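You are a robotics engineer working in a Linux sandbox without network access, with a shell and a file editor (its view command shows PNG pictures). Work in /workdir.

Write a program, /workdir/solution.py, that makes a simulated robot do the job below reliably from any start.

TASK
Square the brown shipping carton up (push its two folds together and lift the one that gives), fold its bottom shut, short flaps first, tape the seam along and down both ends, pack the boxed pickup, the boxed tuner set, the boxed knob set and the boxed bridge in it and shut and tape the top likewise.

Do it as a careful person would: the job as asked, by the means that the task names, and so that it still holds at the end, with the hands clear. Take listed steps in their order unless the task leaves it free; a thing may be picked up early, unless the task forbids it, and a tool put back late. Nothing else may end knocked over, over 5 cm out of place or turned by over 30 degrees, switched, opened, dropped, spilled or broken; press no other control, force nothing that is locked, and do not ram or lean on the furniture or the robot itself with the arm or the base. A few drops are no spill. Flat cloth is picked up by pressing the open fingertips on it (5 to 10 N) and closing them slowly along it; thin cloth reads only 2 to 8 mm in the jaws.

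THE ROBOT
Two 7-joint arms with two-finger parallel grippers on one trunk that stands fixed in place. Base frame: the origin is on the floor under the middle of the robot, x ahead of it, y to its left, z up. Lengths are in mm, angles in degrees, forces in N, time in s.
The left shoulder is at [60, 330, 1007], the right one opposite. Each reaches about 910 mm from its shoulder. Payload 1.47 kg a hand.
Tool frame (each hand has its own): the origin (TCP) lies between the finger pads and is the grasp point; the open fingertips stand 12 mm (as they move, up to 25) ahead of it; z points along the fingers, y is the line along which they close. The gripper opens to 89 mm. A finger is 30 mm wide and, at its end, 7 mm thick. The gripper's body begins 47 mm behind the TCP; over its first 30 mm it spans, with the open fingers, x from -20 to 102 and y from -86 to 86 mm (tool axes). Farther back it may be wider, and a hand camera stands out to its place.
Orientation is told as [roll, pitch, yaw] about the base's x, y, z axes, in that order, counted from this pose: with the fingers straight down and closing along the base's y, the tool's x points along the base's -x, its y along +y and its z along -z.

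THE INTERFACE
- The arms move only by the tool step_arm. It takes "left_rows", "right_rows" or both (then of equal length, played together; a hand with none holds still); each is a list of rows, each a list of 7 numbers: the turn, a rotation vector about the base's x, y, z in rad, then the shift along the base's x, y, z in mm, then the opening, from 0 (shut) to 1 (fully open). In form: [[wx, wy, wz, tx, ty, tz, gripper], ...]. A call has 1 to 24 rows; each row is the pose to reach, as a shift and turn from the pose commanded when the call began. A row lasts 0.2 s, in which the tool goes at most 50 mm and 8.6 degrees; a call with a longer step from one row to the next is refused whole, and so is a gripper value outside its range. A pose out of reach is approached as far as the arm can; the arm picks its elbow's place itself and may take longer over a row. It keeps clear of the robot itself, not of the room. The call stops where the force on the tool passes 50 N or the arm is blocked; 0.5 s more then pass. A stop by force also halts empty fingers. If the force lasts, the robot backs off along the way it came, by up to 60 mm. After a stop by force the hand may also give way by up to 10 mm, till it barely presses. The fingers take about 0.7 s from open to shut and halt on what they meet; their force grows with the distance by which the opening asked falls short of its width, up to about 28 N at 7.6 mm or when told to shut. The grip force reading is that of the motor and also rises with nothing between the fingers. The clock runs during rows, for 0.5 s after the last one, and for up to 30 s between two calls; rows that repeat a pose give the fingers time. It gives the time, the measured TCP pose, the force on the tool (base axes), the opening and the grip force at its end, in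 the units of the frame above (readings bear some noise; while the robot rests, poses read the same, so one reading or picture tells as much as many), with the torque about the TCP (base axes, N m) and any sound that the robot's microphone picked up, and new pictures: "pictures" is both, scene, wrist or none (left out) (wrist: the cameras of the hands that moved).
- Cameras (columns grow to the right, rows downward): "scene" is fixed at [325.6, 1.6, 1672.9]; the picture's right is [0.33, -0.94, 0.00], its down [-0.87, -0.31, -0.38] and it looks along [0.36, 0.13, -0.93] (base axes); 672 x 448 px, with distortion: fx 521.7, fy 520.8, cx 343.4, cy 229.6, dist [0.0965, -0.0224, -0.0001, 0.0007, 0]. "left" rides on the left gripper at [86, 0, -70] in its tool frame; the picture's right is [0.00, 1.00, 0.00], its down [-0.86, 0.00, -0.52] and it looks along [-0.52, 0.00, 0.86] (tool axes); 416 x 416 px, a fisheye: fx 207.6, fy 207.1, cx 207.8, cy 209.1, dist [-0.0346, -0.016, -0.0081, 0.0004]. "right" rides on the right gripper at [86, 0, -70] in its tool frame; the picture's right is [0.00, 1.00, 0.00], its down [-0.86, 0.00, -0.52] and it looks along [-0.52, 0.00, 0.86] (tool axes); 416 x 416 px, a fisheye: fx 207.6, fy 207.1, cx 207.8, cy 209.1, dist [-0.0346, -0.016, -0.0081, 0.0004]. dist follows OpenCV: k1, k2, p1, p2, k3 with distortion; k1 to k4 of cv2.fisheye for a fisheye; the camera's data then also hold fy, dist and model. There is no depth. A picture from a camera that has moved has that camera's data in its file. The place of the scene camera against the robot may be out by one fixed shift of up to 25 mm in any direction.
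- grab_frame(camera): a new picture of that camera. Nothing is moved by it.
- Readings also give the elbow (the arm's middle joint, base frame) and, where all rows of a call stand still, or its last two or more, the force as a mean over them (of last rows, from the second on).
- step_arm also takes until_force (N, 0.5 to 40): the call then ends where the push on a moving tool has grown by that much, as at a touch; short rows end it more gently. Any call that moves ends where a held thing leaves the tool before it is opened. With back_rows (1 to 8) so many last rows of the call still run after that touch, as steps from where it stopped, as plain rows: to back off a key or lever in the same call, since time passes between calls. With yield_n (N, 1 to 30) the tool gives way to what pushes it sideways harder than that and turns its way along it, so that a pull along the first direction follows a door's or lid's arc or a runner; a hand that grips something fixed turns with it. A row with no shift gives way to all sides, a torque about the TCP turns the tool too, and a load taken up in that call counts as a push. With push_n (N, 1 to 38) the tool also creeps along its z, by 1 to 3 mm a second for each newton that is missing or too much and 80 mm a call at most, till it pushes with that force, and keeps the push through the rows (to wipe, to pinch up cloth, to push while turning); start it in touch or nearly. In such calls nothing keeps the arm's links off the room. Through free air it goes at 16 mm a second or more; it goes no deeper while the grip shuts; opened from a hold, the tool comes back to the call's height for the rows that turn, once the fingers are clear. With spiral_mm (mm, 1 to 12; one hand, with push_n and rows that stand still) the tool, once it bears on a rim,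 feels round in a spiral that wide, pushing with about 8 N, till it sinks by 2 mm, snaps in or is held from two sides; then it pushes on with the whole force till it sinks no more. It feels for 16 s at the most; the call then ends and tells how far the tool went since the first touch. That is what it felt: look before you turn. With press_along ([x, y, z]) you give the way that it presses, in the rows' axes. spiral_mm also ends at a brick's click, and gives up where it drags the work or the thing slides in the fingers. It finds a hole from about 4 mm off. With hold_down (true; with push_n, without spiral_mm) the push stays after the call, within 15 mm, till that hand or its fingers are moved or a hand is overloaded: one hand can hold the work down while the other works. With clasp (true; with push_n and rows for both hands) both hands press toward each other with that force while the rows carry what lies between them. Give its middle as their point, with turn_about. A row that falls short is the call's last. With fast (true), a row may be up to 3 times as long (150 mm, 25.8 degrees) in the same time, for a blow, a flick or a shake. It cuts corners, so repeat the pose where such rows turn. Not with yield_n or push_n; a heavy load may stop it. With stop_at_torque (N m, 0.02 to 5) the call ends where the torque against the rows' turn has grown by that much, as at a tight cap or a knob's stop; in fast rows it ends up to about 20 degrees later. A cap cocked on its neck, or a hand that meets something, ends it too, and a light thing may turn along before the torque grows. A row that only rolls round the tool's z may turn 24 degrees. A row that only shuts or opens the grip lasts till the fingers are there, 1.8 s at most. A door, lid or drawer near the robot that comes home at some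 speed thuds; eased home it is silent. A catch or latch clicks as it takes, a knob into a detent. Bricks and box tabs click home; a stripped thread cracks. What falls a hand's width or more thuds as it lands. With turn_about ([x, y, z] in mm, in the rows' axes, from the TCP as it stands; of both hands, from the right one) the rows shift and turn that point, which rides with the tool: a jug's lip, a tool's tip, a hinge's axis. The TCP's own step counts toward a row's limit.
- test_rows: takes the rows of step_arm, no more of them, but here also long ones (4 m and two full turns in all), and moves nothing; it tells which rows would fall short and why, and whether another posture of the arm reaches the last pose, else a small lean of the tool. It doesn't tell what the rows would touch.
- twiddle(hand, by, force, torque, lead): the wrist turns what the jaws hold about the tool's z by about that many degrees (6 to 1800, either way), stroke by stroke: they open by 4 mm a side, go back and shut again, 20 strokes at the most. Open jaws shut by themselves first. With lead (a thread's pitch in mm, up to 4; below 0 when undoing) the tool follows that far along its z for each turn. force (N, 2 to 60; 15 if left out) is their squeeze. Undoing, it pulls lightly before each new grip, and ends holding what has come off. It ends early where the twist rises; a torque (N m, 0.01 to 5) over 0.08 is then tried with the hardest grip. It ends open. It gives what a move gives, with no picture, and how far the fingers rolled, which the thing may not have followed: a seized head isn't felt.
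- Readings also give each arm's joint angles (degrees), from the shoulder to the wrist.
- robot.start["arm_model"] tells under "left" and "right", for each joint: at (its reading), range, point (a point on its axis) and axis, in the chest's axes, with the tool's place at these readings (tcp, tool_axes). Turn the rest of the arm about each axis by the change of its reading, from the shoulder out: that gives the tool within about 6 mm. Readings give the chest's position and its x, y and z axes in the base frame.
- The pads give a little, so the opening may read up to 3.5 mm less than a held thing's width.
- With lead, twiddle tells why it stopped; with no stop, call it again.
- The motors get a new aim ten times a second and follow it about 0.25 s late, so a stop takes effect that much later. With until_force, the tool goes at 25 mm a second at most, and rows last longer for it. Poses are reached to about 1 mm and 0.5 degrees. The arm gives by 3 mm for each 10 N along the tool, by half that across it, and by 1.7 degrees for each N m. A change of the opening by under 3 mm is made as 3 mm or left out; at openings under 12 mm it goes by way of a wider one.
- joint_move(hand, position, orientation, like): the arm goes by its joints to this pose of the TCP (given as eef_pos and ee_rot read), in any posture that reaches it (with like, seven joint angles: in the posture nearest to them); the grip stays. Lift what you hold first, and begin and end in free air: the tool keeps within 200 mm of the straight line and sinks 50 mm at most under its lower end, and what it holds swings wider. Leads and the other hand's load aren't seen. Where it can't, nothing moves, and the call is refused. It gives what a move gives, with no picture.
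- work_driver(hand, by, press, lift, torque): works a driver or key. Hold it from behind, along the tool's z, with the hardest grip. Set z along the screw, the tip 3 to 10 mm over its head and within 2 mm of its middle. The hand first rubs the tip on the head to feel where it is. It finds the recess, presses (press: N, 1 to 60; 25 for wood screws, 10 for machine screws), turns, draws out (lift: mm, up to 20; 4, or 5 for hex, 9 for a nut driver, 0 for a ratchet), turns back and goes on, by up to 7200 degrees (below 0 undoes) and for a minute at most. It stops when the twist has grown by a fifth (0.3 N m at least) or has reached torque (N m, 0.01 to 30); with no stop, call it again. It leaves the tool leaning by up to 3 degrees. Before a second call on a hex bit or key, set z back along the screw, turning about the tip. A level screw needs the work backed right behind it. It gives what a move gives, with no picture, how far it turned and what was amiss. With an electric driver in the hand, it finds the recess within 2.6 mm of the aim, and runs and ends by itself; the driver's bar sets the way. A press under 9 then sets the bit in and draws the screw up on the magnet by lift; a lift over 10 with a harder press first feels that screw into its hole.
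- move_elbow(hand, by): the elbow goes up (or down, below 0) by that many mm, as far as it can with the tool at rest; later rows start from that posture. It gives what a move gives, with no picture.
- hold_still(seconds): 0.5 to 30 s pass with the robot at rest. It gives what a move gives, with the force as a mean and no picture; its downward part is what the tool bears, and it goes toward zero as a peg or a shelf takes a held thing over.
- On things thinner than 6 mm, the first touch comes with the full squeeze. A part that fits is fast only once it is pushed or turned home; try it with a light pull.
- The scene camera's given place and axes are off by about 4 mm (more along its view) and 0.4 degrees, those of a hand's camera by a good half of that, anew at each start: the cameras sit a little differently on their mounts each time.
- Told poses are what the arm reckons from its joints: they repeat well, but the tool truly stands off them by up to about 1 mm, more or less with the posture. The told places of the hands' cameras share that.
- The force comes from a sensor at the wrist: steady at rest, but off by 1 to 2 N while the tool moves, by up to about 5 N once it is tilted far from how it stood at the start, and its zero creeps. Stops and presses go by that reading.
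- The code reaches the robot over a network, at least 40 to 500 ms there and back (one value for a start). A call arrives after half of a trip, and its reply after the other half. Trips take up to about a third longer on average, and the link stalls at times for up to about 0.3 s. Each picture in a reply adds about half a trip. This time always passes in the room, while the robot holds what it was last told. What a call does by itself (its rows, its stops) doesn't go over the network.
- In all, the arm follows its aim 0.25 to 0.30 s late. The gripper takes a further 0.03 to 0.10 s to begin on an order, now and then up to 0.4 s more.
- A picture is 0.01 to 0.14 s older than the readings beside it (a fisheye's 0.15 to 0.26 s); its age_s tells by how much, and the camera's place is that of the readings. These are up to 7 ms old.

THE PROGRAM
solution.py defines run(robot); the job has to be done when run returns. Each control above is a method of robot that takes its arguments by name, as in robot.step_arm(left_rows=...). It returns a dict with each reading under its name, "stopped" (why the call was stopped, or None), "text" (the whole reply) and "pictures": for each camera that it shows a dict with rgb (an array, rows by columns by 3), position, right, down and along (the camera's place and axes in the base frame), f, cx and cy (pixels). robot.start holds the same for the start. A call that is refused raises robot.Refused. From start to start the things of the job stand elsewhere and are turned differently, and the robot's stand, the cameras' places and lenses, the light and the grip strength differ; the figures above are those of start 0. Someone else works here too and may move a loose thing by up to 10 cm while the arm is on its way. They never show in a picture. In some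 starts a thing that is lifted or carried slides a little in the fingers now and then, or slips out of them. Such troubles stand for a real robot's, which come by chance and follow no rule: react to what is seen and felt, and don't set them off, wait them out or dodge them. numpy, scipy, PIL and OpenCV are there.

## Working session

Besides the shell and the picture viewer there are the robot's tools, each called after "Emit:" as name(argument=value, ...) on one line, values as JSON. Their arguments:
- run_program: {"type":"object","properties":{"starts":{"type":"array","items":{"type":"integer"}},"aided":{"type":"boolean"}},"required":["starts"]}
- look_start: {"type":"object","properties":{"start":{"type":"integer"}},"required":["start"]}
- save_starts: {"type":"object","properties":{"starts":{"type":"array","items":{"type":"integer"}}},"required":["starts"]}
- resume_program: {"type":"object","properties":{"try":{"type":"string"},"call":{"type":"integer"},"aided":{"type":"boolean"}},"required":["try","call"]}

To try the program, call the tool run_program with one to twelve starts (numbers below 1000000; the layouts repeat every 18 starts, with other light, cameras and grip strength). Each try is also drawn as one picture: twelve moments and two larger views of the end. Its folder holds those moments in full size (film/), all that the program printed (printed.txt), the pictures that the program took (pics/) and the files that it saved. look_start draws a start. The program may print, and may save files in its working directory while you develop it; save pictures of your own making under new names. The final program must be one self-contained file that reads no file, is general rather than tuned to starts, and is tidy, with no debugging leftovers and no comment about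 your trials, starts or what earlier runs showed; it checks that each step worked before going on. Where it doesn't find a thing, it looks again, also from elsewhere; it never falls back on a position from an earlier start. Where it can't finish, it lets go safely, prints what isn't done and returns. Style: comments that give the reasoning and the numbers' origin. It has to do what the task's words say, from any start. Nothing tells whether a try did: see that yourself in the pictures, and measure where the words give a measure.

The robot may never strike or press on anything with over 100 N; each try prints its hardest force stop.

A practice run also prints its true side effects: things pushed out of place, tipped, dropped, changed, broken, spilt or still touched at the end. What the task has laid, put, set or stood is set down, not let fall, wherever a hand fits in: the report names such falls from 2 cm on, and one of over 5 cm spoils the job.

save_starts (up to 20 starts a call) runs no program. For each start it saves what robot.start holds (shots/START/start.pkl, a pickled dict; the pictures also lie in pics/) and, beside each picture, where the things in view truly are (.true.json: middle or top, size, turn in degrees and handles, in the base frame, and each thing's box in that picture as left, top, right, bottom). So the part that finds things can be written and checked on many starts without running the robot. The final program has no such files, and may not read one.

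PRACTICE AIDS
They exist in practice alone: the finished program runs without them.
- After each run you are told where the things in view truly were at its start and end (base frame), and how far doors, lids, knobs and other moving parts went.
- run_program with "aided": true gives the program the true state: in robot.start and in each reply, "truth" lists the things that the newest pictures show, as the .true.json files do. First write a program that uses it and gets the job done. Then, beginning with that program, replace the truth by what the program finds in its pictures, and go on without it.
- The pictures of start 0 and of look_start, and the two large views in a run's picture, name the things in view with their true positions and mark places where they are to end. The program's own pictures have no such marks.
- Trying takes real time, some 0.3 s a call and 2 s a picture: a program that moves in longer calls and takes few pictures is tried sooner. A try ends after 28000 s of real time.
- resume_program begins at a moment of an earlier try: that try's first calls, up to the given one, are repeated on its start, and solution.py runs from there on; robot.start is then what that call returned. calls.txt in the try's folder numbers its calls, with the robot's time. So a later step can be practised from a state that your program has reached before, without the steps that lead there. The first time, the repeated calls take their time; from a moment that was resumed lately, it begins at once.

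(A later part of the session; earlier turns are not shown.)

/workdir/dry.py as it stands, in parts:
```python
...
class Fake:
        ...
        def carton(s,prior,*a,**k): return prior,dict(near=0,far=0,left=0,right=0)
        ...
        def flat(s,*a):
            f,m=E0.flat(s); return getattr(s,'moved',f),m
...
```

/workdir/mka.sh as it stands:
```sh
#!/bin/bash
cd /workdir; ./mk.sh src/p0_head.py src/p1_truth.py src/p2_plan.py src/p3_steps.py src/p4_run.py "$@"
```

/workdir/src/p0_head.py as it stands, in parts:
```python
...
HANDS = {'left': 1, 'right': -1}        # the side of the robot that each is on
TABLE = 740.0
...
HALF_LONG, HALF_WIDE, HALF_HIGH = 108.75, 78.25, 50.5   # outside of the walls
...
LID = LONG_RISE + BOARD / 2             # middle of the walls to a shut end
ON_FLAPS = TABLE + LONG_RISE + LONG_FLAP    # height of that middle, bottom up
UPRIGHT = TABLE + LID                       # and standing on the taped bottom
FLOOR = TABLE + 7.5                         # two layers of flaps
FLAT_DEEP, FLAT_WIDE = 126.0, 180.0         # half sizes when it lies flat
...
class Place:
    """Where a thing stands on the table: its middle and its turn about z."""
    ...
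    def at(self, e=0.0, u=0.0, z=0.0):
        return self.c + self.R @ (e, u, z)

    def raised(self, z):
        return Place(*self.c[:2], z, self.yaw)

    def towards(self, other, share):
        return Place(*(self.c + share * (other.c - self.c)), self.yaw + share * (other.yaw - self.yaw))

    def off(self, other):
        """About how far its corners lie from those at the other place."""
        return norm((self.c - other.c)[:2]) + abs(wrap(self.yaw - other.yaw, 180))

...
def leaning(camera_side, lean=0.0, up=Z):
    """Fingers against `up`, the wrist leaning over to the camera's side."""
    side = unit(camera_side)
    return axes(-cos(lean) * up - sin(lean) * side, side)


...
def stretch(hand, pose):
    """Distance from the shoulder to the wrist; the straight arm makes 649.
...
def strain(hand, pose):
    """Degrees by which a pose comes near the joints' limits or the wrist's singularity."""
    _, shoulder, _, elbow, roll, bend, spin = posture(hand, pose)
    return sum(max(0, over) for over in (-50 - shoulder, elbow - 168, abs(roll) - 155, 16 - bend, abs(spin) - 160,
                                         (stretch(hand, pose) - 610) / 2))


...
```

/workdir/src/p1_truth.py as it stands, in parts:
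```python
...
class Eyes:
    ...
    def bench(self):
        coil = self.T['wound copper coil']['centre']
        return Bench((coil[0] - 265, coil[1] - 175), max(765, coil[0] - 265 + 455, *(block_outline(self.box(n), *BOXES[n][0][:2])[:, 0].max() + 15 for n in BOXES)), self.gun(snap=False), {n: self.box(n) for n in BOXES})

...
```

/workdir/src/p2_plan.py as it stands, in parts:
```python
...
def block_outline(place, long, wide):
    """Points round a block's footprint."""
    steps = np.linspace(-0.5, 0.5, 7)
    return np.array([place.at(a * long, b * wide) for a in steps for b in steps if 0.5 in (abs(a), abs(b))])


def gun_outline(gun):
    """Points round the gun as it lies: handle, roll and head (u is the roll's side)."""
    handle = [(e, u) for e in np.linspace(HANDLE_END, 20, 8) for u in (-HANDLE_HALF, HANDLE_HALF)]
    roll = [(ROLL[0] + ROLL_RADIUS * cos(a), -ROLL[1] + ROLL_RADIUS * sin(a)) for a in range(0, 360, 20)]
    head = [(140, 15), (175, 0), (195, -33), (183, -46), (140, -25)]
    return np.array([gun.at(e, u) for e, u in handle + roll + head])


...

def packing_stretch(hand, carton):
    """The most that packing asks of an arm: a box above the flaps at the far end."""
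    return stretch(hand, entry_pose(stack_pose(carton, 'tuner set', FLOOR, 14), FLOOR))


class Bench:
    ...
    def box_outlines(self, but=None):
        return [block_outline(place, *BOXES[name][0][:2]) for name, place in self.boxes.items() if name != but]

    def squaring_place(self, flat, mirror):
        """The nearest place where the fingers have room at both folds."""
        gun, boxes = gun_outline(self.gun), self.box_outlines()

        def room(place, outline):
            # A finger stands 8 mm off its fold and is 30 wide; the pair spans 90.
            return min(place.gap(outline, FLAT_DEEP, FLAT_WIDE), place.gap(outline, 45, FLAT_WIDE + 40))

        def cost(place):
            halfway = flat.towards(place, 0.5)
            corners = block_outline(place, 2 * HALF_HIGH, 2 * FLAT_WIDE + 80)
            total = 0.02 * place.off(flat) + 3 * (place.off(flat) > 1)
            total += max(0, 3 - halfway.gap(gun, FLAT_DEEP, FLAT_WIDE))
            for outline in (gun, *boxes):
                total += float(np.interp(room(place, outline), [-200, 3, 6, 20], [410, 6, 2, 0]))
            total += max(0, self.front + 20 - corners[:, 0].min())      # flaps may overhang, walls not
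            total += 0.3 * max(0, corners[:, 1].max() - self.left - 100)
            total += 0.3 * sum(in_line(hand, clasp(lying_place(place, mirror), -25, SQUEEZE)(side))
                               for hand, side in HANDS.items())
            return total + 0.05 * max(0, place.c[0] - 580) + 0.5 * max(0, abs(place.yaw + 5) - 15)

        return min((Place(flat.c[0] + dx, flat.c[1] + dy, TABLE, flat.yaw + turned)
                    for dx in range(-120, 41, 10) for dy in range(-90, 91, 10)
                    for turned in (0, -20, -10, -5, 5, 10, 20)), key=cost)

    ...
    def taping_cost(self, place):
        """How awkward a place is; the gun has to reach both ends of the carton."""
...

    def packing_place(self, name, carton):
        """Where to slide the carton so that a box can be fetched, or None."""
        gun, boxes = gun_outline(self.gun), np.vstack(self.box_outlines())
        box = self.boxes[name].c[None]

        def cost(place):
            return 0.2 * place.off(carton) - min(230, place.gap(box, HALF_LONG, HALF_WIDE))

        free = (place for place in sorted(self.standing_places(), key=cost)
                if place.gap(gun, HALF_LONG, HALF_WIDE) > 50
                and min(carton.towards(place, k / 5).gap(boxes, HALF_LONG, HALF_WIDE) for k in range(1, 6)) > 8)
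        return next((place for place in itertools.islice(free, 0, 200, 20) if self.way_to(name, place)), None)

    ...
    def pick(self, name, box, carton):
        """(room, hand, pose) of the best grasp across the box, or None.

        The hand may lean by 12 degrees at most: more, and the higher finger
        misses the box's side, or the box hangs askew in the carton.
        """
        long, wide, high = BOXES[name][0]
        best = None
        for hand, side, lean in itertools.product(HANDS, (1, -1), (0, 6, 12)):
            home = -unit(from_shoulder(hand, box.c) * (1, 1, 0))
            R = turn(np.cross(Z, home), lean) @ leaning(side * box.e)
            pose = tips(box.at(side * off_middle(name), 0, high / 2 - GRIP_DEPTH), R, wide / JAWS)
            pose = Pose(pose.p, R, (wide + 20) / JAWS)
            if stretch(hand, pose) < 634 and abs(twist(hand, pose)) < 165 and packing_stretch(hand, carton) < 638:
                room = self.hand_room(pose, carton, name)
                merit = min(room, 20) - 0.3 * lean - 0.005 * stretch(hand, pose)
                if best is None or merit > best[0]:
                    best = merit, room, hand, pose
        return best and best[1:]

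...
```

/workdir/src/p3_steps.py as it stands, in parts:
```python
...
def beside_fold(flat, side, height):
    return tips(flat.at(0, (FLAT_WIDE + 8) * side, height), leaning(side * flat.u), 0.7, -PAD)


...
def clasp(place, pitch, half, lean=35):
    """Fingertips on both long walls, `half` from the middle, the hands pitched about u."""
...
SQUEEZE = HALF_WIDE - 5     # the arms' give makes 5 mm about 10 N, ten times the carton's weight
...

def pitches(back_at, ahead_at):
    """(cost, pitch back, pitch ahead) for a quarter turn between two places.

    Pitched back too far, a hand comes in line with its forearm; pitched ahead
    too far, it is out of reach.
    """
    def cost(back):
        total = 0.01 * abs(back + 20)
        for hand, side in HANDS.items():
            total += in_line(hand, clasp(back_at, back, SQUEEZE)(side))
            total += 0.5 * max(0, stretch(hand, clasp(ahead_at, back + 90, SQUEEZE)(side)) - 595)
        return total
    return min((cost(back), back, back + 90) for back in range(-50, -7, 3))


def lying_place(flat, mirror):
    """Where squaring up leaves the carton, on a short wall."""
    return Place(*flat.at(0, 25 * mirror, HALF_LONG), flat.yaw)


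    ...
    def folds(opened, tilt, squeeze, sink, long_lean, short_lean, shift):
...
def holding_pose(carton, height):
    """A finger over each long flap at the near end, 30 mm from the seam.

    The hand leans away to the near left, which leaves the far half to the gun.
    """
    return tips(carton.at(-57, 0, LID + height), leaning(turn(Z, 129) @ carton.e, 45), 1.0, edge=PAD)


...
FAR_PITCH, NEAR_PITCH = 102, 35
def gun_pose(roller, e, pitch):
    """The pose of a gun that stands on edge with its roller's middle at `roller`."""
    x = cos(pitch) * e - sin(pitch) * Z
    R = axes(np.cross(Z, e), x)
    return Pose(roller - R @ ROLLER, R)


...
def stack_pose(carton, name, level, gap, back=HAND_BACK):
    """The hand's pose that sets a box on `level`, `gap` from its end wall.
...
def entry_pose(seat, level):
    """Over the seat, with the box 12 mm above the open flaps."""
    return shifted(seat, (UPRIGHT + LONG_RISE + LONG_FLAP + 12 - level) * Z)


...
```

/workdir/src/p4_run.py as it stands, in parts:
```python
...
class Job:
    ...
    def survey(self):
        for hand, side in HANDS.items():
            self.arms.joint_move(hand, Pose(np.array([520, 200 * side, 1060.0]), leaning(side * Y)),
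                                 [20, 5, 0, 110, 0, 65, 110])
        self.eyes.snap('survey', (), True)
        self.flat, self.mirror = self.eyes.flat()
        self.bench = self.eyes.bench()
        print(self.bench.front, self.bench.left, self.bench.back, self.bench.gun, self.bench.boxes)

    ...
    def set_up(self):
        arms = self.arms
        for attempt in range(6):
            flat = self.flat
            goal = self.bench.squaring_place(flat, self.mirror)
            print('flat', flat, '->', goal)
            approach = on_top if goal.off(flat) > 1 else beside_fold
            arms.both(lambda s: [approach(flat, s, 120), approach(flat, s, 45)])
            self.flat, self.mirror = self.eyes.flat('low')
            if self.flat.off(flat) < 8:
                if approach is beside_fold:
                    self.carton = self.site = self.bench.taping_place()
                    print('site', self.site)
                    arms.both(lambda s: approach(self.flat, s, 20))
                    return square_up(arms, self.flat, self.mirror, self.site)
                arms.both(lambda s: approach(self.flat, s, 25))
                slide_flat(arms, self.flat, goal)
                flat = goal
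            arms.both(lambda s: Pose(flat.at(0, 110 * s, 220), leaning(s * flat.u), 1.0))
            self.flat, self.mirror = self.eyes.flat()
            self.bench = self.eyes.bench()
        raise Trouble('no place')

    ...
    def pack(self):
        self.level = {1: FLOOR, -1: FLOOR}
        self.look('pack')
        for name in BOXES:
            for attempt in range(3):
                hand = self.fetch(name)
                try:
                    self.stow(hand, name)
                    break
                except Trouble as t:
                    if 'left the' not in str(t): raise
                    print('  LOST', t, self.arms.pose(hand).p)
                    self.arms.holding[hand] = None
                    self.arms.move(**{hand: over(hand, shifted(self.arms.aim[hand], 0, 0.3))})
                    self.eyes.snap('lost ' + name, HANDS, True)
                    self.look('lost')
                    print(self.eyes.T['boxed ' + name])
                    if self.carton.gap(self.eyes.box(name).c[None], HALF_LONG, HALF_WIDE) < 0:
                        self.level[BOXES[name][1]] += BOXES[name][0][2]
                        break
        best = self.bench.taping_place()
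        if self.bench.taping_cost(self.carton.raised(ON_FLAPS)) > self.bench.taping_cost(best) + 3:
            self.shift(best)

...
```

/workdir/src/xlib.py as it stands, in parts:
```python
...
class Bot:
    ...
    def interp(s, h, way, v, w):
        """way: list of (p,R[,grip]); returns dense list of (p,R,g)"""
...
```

```bash
cd /workdir && python3 - <<'E'
s=open('src/p3_steps.py').read()
i=s.index('def pitches('); j=s.index('def lying_place(')
s=s[:i]+'''def pitches(back_at, ahead_at):
    """(strain, pitch back, pitch ahead) for a quarter turn between two places.

    Pitched back too far, a hand comes in line with its forearm; pitched ahead
    too far, it is out of reach.
    """
    def cost(back):
        return sum(strain(hand, clasp(place, pitch, SQUEEZE)(side)) for hand, side in HANDS.items()
                   for place, pitch in ((back_at, back), (ahead_at, back + 90))) + 0.01 * abs(back + 25)
    return min((cost(back), back, back + 90) for back in range(-50, -4, 5))


'''+s[j:]
open('src/p3_steps.py','w').write(s)
s=open('src/p2_plan.py').read()
i=s.index('    def squaring_place('); j=s.index('    def packing_place(')
s=s[:i]+'''    def squaring_place(self, flat, mirror, goal):
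        """The nearest place where the fingers have room at both folds."""
        outlines = [gun_outline(self.gun), *self.box_outlines()]

        def crowding(place):
            corners = block_outline(place, 2 * HALF_HIGH, 2 * FLAT_WIDE + 80)
            total = 0.02 * place.off(flat) + 4 * (place.off(flat) > 1)
            total += max(0, 3 - flat.towards(place, 0.5).gap(outlines[0], FLAT_DEEP, FLAT_WIDE))
            for outline in outlines:
                # A finger stands 8 mm off its fold and is 30 wide; the pair spans 90.
                room = min(place.gap(outline, FLAT_DEEP, FLAT_WIDE), place.gap(outline, 45, FLAT_WIDE + 40))
                total += float(np.interp(room, [-200, 3, 6, 20], [410, 6, 2, 0]))
            total += max(0, self.front + 20 - corners[:, 0].min())      # flaps may overhang, walls not
            total += 0.3 * max(0, corners[:, 1].max() - self.left - 100)
            return total + 0.5 * max(0, abs(place.yaw + 5) - 15)

        def awkwardness(place):
            total = sum(strain(hand, beside_fold(place, side, 120)) for hand, side in HANDS.items())
            return 0.3 * (total + pitches(*(lying_place(place, mirror), goal)[::mirror])[0])

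        return cheapest((Place(flat.c[0] + dx, flat.c[1] + dy, TABLE, flat.yaw + turned)
                         for dx in range(-120, 41, 10) for dy in range(-90, 91, 10)
                         for turned in (0, -20, -10, -5, 5, 10, 20)), crowding, awkwardness)

    def standing_places(self, z):
        places = (Place(x, y, z, yaw) for x in range(360, 601, 10) for y in range(-160, 201, 10)
                  for yaw in (-18, -12, -6, 0))
        return [place for place in places if place.c[0] > self.front + 90 and place.c[1] < self.left]

    def taping_place(self, z, now=None):
        """Where the gun reaches both ends of the carton; it stays where it is `now` if that will do."""
        gun, boxes = gun_outline(self.gun), self.box_outlines()

        def crowding(place):
            total = max(0, 95 - place.gap(gun, HALF_LONG, HALF_WIDE))
            for box in boxes:
                gap = place.gap(box, HALF_LONG, HALF_WIDE)
                total += max(0, 30 - gap) + 0.05 * max(0, 75 - gap)
            total += max(0, self.front + HALF_LONG - place.c[0]) + max(0, place.c[0] + 255 - self.back)
            total += max(0, place.c[1] + 60 - self.left) - 4 * (place is now)
            return total + 0.01 * abs(place.c[1] - 30) + 0.01 * abs(place.c[0] - 500) + 0.1 * abs(place.yaw + 6)

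        def awkwardness(place):
            rollers = ((HALF_LONG + 25, LID + 12, FAR_PITCH), (-HALF_LONG - 12, LID + 12, NEAR_PITCH),
                       (-HALF_LONG - 12, LID - 50, NEAR_PITCH), (-HALF_LONG - 32, LID + 50, 55))
            total = sum(strain('right', gun_pose(place.at(e, 0, up), place.e, pitch)) for e, up, pitch in rollers) / 2
            total += strain('left', holding_pose(place, 50))
            if self.boxes:
                total += pitches(place, place)[0] + sum(strain(hand, packing_pose(place)) for hand in HANDS)
            return 0.3 * total

        return cheapest(self.standing_places(z) + ([now] if now else []), crowding, awkwardness)

'''+s[j:]
s=s.replace("sorted(self.standing_places(), key=cost)\n                if place.gap(gun, HALF_LONG, HALF_WIDE) > 50","sorted(self.standing_places(UPRIGHT), key=cost)\n                if place.gap(gun, HALF_LONG, HALF_WIDE) > 50")
s=s.replace('''def packing_stretch(hand, carton):
    """The most that packing asks of an arm: a box above the flaps at the far end."""
    return stretch(hand, entry_pose(stack_pose(carton, 'tuner set', FLOOR, 14), FLOOR))
''','''def packing_pose(carton):
    """The most that packing asks of an arm: a box above the flaps at the far end."""
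    return entry_pose(stack_pose(carton, 'tuner set', FLOOR, 14), FLOOR)


def cheapest(places, quick, slow):
    """The place with the least sum of two costs; the slow one is only worked out where it can matter."""
    best, least = None, math.inf
    for cost, place in sorted(((quick(place), place) for place in places), key=lambda pair: pair[0]):
        if cost >= least:
            break
        cost += slow(place)
        if cost < least:
            best, least = place, cost
    return best
''')
s=s.replace("and packing_stretch(hand, carton) < 638:","and stretch(hand, packing_pose(carton)) < 638:")
open('src/p2_plan.py','w').write(s)
s=open('src/p4_run.py').read()
s=s.replace(""", leaning(side * Y)),
                                 [20, 5, 0, 110, 0, 65, 110])""",""", leaning(side * Y)))""")
s=s.replace("""            goal = self.bench.squaring_place(flat, self.mirror)
""","""            self.carton = self.site = self.bench.taping_place(ON_FLAPS)
            goal = self.bench.squaring_place(flat, self.mirror, self.site)
""").replace("""                    self.carton = self.site = self.bench.taping_place()
""","")
s=s.replace('''        best = self.bench.taping_place()
        if self.bench.taping_cost(self.carton.raised(ON_FLAPS)) > self.bench.taping_cost(best) + 3:
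''','''        best = self.bench.taping_place(UPRIGHT, self.carton)
        if best is not self.carton:
''')
open('src/p4_run.py','w').write(s)
E
cat > dry2.sh <<'E'
#!/bin/bash
cd /workdir; (python3 dry.py 0 2 3 4 6 1 5 8 12 > tmp/d1.txt 2>&1 &  python3 dry.py 7 9 10 11 13 16 14 15 17 > tmp/d2.txt 2>&1; wait); cat tmp/d1.txt tmp/d2.txt | cut -c1-170 | grep -v "far wall" | grep -v "pickup'"
E
chmod +x dry2.sh; ./mka.sh; time ./dry2.sh
```

```text
built
#### start 0
    flat (615, 45) turned -0 -> (535, 35) turned 0
    flat (535, 35) turned 0 -> (535, 35) turned 0
    site (550, 30) turned -6
      pull left [816. 187. 802.] [801. 213. 802.]
      pull right [814. -77. 794.] [758. -98. 794.]
    time 461 calls 218
    ! look:1135 r 44 j4 0 41 [34, -5, -2, 137, 86, 7, 32]
#### start 2
    flat (487, -192) turned 8 -> (447, -152) turned 8
    flat (447, -152) turned 8 -> (447, -152) turned 8
    site (510, -50) turned -12
    shift (510, -50) turned -12 -> (520, 60) turned -6
    time 473 calls 221
    ! square_up:778 l 0 j5 4 18 [70, 7, -25, 130, 175, 4, -46]
    ! quarter_turn:718 l 0 j5 7 7 [114, 18, -65, 138, 175, 22, -53]
    ! quarter_turn:721 l -1 j4 121 9 [175, -89, -47, 24, 98, -95, -42]
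    ! quarter_turn:723 l -1 j4 122 0 [175, -95, -41, 24, 92, -95, -43]
    ! quarter_turn:724 l -1 j4 96 0 [175, -95, -41, 24, 92, -95, -45]
    ! look:1134 l -1 j4 100 1 [175, -94, -40, 24, 92, -95, -44]
    ! look:1135 l -1 j4 111 3 [175, -83, -35, 24, 92, -95, -36]
    ! tape:1018 r 5 j4 0 1 [7, -56, 35, 176, 135, 71, 3]
    ! tape:1021 r 4 j4 0 1 [5, -50, 38, 177, 139, 75, -5]
    ! tape:1023 r 5 j4 0 3 [3, -46, 38, 176, 138, 77, -5]
    ! look:1135 r 29 j4 0 36 [17, -21, 9, 152, 87, 9, 34]
#### start 3
    flat (393, 84) turned -12 -> (393, 84) turned -12
    site (410, 110) turned 0
    shift (410, 110) turned 0 -> (500, 70) turned -6
    time 461 calls 216
    ! quarter_turn:721 r 0 j1 4 2 [175, -86, -97, 58, 156, -84, -26]
    ! quarter_turn:723 r 0 j1 4 0 [175, -87, -97, 58, 155, -83, -26]
    ! quarter_turn:724 r 1 j1 0 1 [174, -87, -97, 59, 154, -83, -26]
    ! look:1134 r 1 j1 0 4 [174, -73, -90, 54, 162, -94, -16]
    ! look:1135 r 1 j1 0 4 [174, -69, -90, 56, 159, -92, -17]
#### start 4
    flat (558, 98) turned 8 -> (478, 58) turned 3
    flat (478, 58) turned 3 -> (478, 58) turned 3
    site (520, 30) turned -6
    time 470 calls 216
    ! quarter_turn:721 r 42 j5 0 37 [48, -5, -10, 137, 133, 4, -12]
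    ! look:1135 r 38 j4 3 41 [41, -11, -9, 143, 54, 9, 66]
#### start 6
    flat (533, -124) turned -4 -> (443, -94) turned 1
    flat (443, -94) turned 1 -> (443, -94) turned 1
    site (490, -20) turned -12
      pull right [ 746. -173.  796.] [ 723. -154.  796.]
    time 480 calls 223
    ! quarter_turn:721 l 39 j4 0 38 [47, -7, -3, 142, 108, 5, 17]
    ! tape:1021 r 6 j4 0 1 [14, -44, 41, 175, 149, 68, -11]
    ! quarter_turn:721 r 32 j4 0 40 [34, -15, 4, 149, 119, 2, 11]
    ! look:1135 r 27 j4 0 37 [18, -23, 13, 154, 76, 10, 52]
    ! tape:1018 r 6 j4 0 1 [16, -34, 36, 175, 150, 71, -22]
1 incomplete
5 incomplete
8 incomplete
12 incomplete
#### start 7
    flat (547, -151) turned -29 -> (537, -151) turned -19
    flat (537, -151) turned -19 -> (537, -151) turned -19
    site (520, 30) turned -6
      pull right [777.  -9. 803.] [747.  43. 803.]
      pull right [ 777. -264.  796.] [ 747. -212.  796.]
    time 487 calls 226
    ! quarter_turn:721 r 41 j5 0 38 [52, -5, -15, 137, 134, 4, -13]
    ! look:1135 r 37 j4 4 41 [46, -11, -14, 144, 55, 7, 65]
#### start 9
    flat (475, -50) turned -13 -> (475, -50) turned -13
    site (480, 40) turned -6
    time 441 calls 203
    ! grasp_box:1064 l stretch 637
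#### start 10
    flat (496, -76) turned 9 -> (496, -76) turned 9
    site (480, 50) turned -6
    time 455 calls 208
#### start 11
    flat (562, -106) turned 7 -> (472, -76) turned 2
    flat (472, -76) turned 2 -> (472, -76) turned 2
    site (500, -20) turned -12
      pull right [752. -44. 798.] [729. -25. 798.]
    time 457 calls 218
    ! quarter_turn:721 r 24 j4 2 38 [99, -29, -56, 157, 66, -23, 54]
#### start 13
    flat (475, 20) turned -5 -> (475, 20) turned -5
    site (450, 70) turned -6
    time 452 calls 206
    ! tape:1191 r 3 j7 0 6 [57, -8, 2, 136, 0, 52, 172]
    ! look:1134 r 3 j7 0 5 [57, -10, 2, 133, 0, 56, 172]
#### start 16
    flat (630, -177) turned -4 -> (560, -157) turned -4
    flat (560, -157) turned -4 -> (560, -157) turned -4
    site (550, -50) turned -6
      pull left [788. -25. 803.] [767.  93. 803.]
    time 468 calls 217
    ! set_up:1149 l stretch 637
    ! quarter_turn:721 l 63 j4 2 26 [-18, 26, 64, 118, 86, -8, 16]
14 incomplete
15 incomplete
17 incomplete
real	0m35.619s
user	1m5.640s
sys	0m0.096s
```

```bash
cd /workdir && for n in 16 6; do echo == $n; grep -E "square_up:7(1|2)|quarter_turn|turn_over" runs/039_start$n/moves.txt | sed 's/ w[0-9]*\/[0-9]*//g' | cut -c1-150; done
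```

```text
== 16
40.0 square_up:712 |l 594 1 955 F -0.4 4.8 1.5 q 24 27 5 84 9 63 115 |r 594 -176 889 F 0.4 -5.1 -2.5 q 21 19 -10 106 18 54 91  
42.0 square_up:716 |l 593 -46 968 F -0.3 0.7 1.8 q 28 32 6 75 8 67 120 |r 593 -233 817 F 0.5 -0.9 -0.5 q 4 27 -5 110 45 53 58  
43.6 square_up:718 |l 593 -57 970 F -0.1 0.4 3.5 q 29 33 6 73 8 67 121 |r 593 -251 768 F 0.0 -0.2 -0.3 q 2 33 -4 110 47 50 53  
45.6 square_up:722 |r 594 -277 769 F 0.0 0.0 0.2 q 0 33 -5 109 46 52 51  
49.8 square_up:726 |l 587 -47 856 F 0.3 -0.3 0.8 q -13 53 63 121 35 -36 48 |r 588 -267 855 F -0.1 -0.1 0.6 q -3 12 0 133 102 38 -18  
51.4 quarter_turn:664 |l 588 -51 855 F 0.2 5.5 2.1 q -12 53 63 120 35 -36 48 |r 587 -255 856 F -0.9 -6.6 1.7 q -2 12 1 134 105 36 -19  
56.2 quarter_turn:667 |l 568 31 883 F 1.4 7.1 -1.5 q 6 58 15 55 31 100 114 |r 547 -172 885 F -1.1 -7.1 0.0 q -1 39 1 84 38 96 101  
57.6 quarter_turn:669 |l 568 31 871 F 1.4 6.7 2.1 q 6 59 15 55 31 100 113 |r 547 -172 871 F -1.5 -7.5 2.2 q -1 40 1 85 38 95 100  
59.2 quarter_turn:670 |l 569 57 870 F 0.1 -0.2 -1.1 q 4 58 14 57 30 100 110 |r 543 -197 869 F 0.1 0.4 0.1 q -3 40 0 86 37 96 98  
199.1 turn_over:739 |l 562 52 851 F -0.2 -0.2 -1.2 q 3 55 16 66 30 93 110 |r 550 -177 853 F 0.1 0.0 0.0 q 9 45 -14 80 44 101 93  
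200.7 quarter_turn:664 |l 562 38 852 F -0.2 6.5 -0.4 q 4 55 16 65 31 93 111 |r 552 -165 852 F 0.8 -6.5 0.2 q 10 46 -13 80 45 100 95  
205.7 quarter_turn:667 |l 525 36 866 F 1.1 5.3 0.6 q 8 13 23 130 136 19 -34 |r 504 -167 867 F -0.9 -6.1 -0.2 q 26 -1 -9 146 135 24 -31  
207.7 quarter_turn:669 |l 527 37 852 F 2.1 5.5 1.8 q 8 15 22 130 140 20 -38 |r 503 -166 852 F -3.0 -5.6 2.6 q 26 2 -9 146 138 27 -34  
210.1 quarter_turn:670 |l 527 60 851 F 0.1 -0.4 0.6 q 6 13 22 132 133 23 -34 |r 501 -193 852 F 0.2 0.0 0.3 q 24 -0 -11 148 132 29 -32  
213.4 turn_over:739 |l 539 46 854 F 0.1 0.0 -0.8 q 3 51 17 72 30 92 108 |r 515 -181 856 F -0.1 0.3 0.0 q 13 37 -18 94 46 96 91  
215.6 quarter_turn:664 |l 537 34 854 F -0.5 7.4 0.4 q 4 52 17 71 30 92 109 |r 518 -170 855 F 0.8 -7.9 -1.1 q 14 37 -17 94 47 95 92  
221.1 quarter_turn:667 |l 554 33 829 F 0.3 5.2 -0.8 q 7 23 23 123 138 19 -41 |r 534 -170 831 F 0.1 -5.2 0.5 q 28 10 -14 141 137 30 -34  
222.5 quarter_turn:669 |l 554 31 816 F -1.2 5.3 1.9 q 8 24 22 123 140 21 -43 |r 535 -172 817 F 0.8 -7.0 2.1 q 28 12 -14 141 140 33 -36  
224.2 quarter_turn:670 |l 557 57 815 F -0.1 -0.5 0.5 q 4 23 21 125 135 23 -41 |r 530 -196 816 F 0.3 0.1 0.1 q 26 11 -16 143 134 35 -35  
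== 6
42.1 square_up:712 |l 455 100 919 F 0.3 1.6 0.1 q 25 -3 1 131 14 47 112 |r 479 -162 873 F -0.2 -1.9 -0.4 q 30 3 -12 131 18 45 90  stopped in row 12 (l
43.9 square_up:712 |l 458 83 955 F -0.3 6.4 2.2 q 26 -4 2 125 13 53 116 |r 473 -94 888 F 0.9 -6.6 -3.1 q 34 4 -8 127 16 46 100  
46.2 square_up:716 |l 461 36 969 F 0.9 0.6 1.7 q 28 0 5 119 12 54 121 |r 478 -151 816 F 0.3 -1.7 -0.1 q 22 12 -10 133 53 44 55  
48.0 square_up:718 |l 462 25 970 F 0.1 0.2 3.6 q 28 1 6 118 12 54 122 |r 480 -169 768 F -0.2 -0.1 -0.4 q 19 19 -9 132 59 42 46  
50.2 square_up:722 |r 482 -194 768 F 0.2 0.1 0.4 q 17 19 -11 132 57 44 44  
54.2 square_up:726 |l 455 34 856 F 1.0 -0.6 -0.9 q 38 5 -0 137 159 13 -37 |r 475 -184 856 F 0.2 0.3 0.4 q 22 -3 -11 150 102 32 -10  
55.9 quarter_turn:664 |l 457 32 856 F 1.3 6.4 0.8 q 38 6 -0 136 160 12 -37 |r 474 -173 856 F -0.2 -8.4 1.8 q 23 -3 -10 150 104 30 -10  
61.1 quarter_turn:667 |l 539 52 883 F 2.2 7.6 -1.6 q 16 55 -7 60 46 110 109 |r 518 -153 883 F -0.7 -6.7 -0.1 q 9 40 -10 87 45 102 101  
63.2 quarter_turn:669 |l 539 52 868 F 1.7 8.1 -2.0 q 16 56 -7 61 46 108 108 |r 518 -152 870 F -1.1 -7.3 4.1 q 8 41 -10 87 45 101 100  
65.0 quarter_turn:670 |l 540 76 869 F 0.7 0.3 -0.9 q 15 55 -10 62 46 110 105 |r 514 -178 869 F 0.0 0.3 0.3 q 7 40 -11 88 44 102 98  
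221.0 turn_over:739 |l 533 73 853 F 0.9 0.5 -0.9 q 11 54 -2 67 42 104 106 |r 514 -157 851 F 0.1 0.3 0.5 q 13 43 -16 87 48 102 96  
222.8 quarter_turn:664 |l 533 60 852 F 1.7 7.6 -0.3 q 12 54 -1 66 42 104 107 |r 516 -144 852 F -1.0 -6.3 1.2 q 14 44 -16 86 48 102 98  
228.0 quarter_turn:667 |l 496 56 868 F 1.8 5.1 -1.1 q 26 6 4 136 118 20 -9 |r 474 -148 867 F -0.5 -5.6 0.3 q 38 -4 -15 148 129 18 -17  
229.6 quarter_turn:669 |l 497 57 854 F 3.0 6.4 0.6 q 26 8 4 136 122 21 -13 |r 474 -146 853 F -1.5 -5.3 3.5 q 38 -2 -15 148 132 20 -21  
232.1 quarter_turn:670 |l 498 81 852 F 1.4 -1.1 -0.9 q 24 7 2 138 117 24 -12 |r 471 -174 853 F -0.1 0.5 0.8 q 36 -4 -18 150 126 22 -19  
235.5 turn_over:739 |l 509 68 854 F 0.9 -0.1 -0.7 q 14 49 -4 75 43 103 103 |r 486 -162 855 F -0.1 0.7 0.7 q 19 38 -23 96 49 102 93  
237.3 quarter_turn:664 |l 509 54 855 F -0.5 8.3 1.0 q 15 50 -4 74 43 102 104 |r 489 -151 854 F 0.8 -8.3 1.0 q 20 38 -22 96 50 100 94  
242.9 quarter_turn:667 |l 525 53 830 F 0.7 5.1 -2.2 q 27 16 1 130 120 22 -15 |r 506 -152 832 F 1.2 -5.7 1.3 q 40 7 -20 142 131 24 -20  
244.5 quarter_turn:669 |l 525 53 818 F -0.5 5.8 1.6 q 28 18 1 130 123 24 -17 |r 506 -152 818 F 0.5 -7.4 4.6 q 40 9 -21 142 134 27 -23  
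246.3 quarter_turn:670 |l 528 78 817 F 1.2 -1.0 -0.8 q 25 16 -0 132 120 27 -17 |r 501 -177 817 F 0.2 0.3 0.6 q 37 8 -22 145 128 29 -22  
```

```bash
cd /workdir; ls; wc -l src/*.py
```

```text
__pycache__
cam.py
dry.py
dry2.sh
ik.py
kin.py
last.sh
lay.py
mk.sh
mka.sh
montage.py
pics
plan.py
reach.py
runs
shots
solution.py
src
start0
tab.py
tmp
views.py
    17 src/e1.py
    18 src/e2.py
    15 src/e3.py
    20 src/e4.py
    24 src/e5.py
    15 src/e6.py
    10 src/e7.py
    19 src/e8.py
    29 src/f1.py
    26 src/f2.py
    21 src/f3.py
    39 src/f4.py
    39 src/f5.py
    20 src/f6.py
    14 src/f7.py
    16 src/g1.py
    21 src/g2.py
    21 src/g3.py
    10 src/g4.py
    22 src/g5.py
    17 src/g6.py
    15 src/g7.py
    34 src/g8.py
    20 src/h1.py
    31 src/i1.py
    19 src/i2.py
   357 src/p0_head.py
    99 src/p1_truth.py
   183 src/p2_plan.py
   471 src/p3_steps.py
   191 src/p4_run.py
   136 src/xlib.py
  1989 total
```

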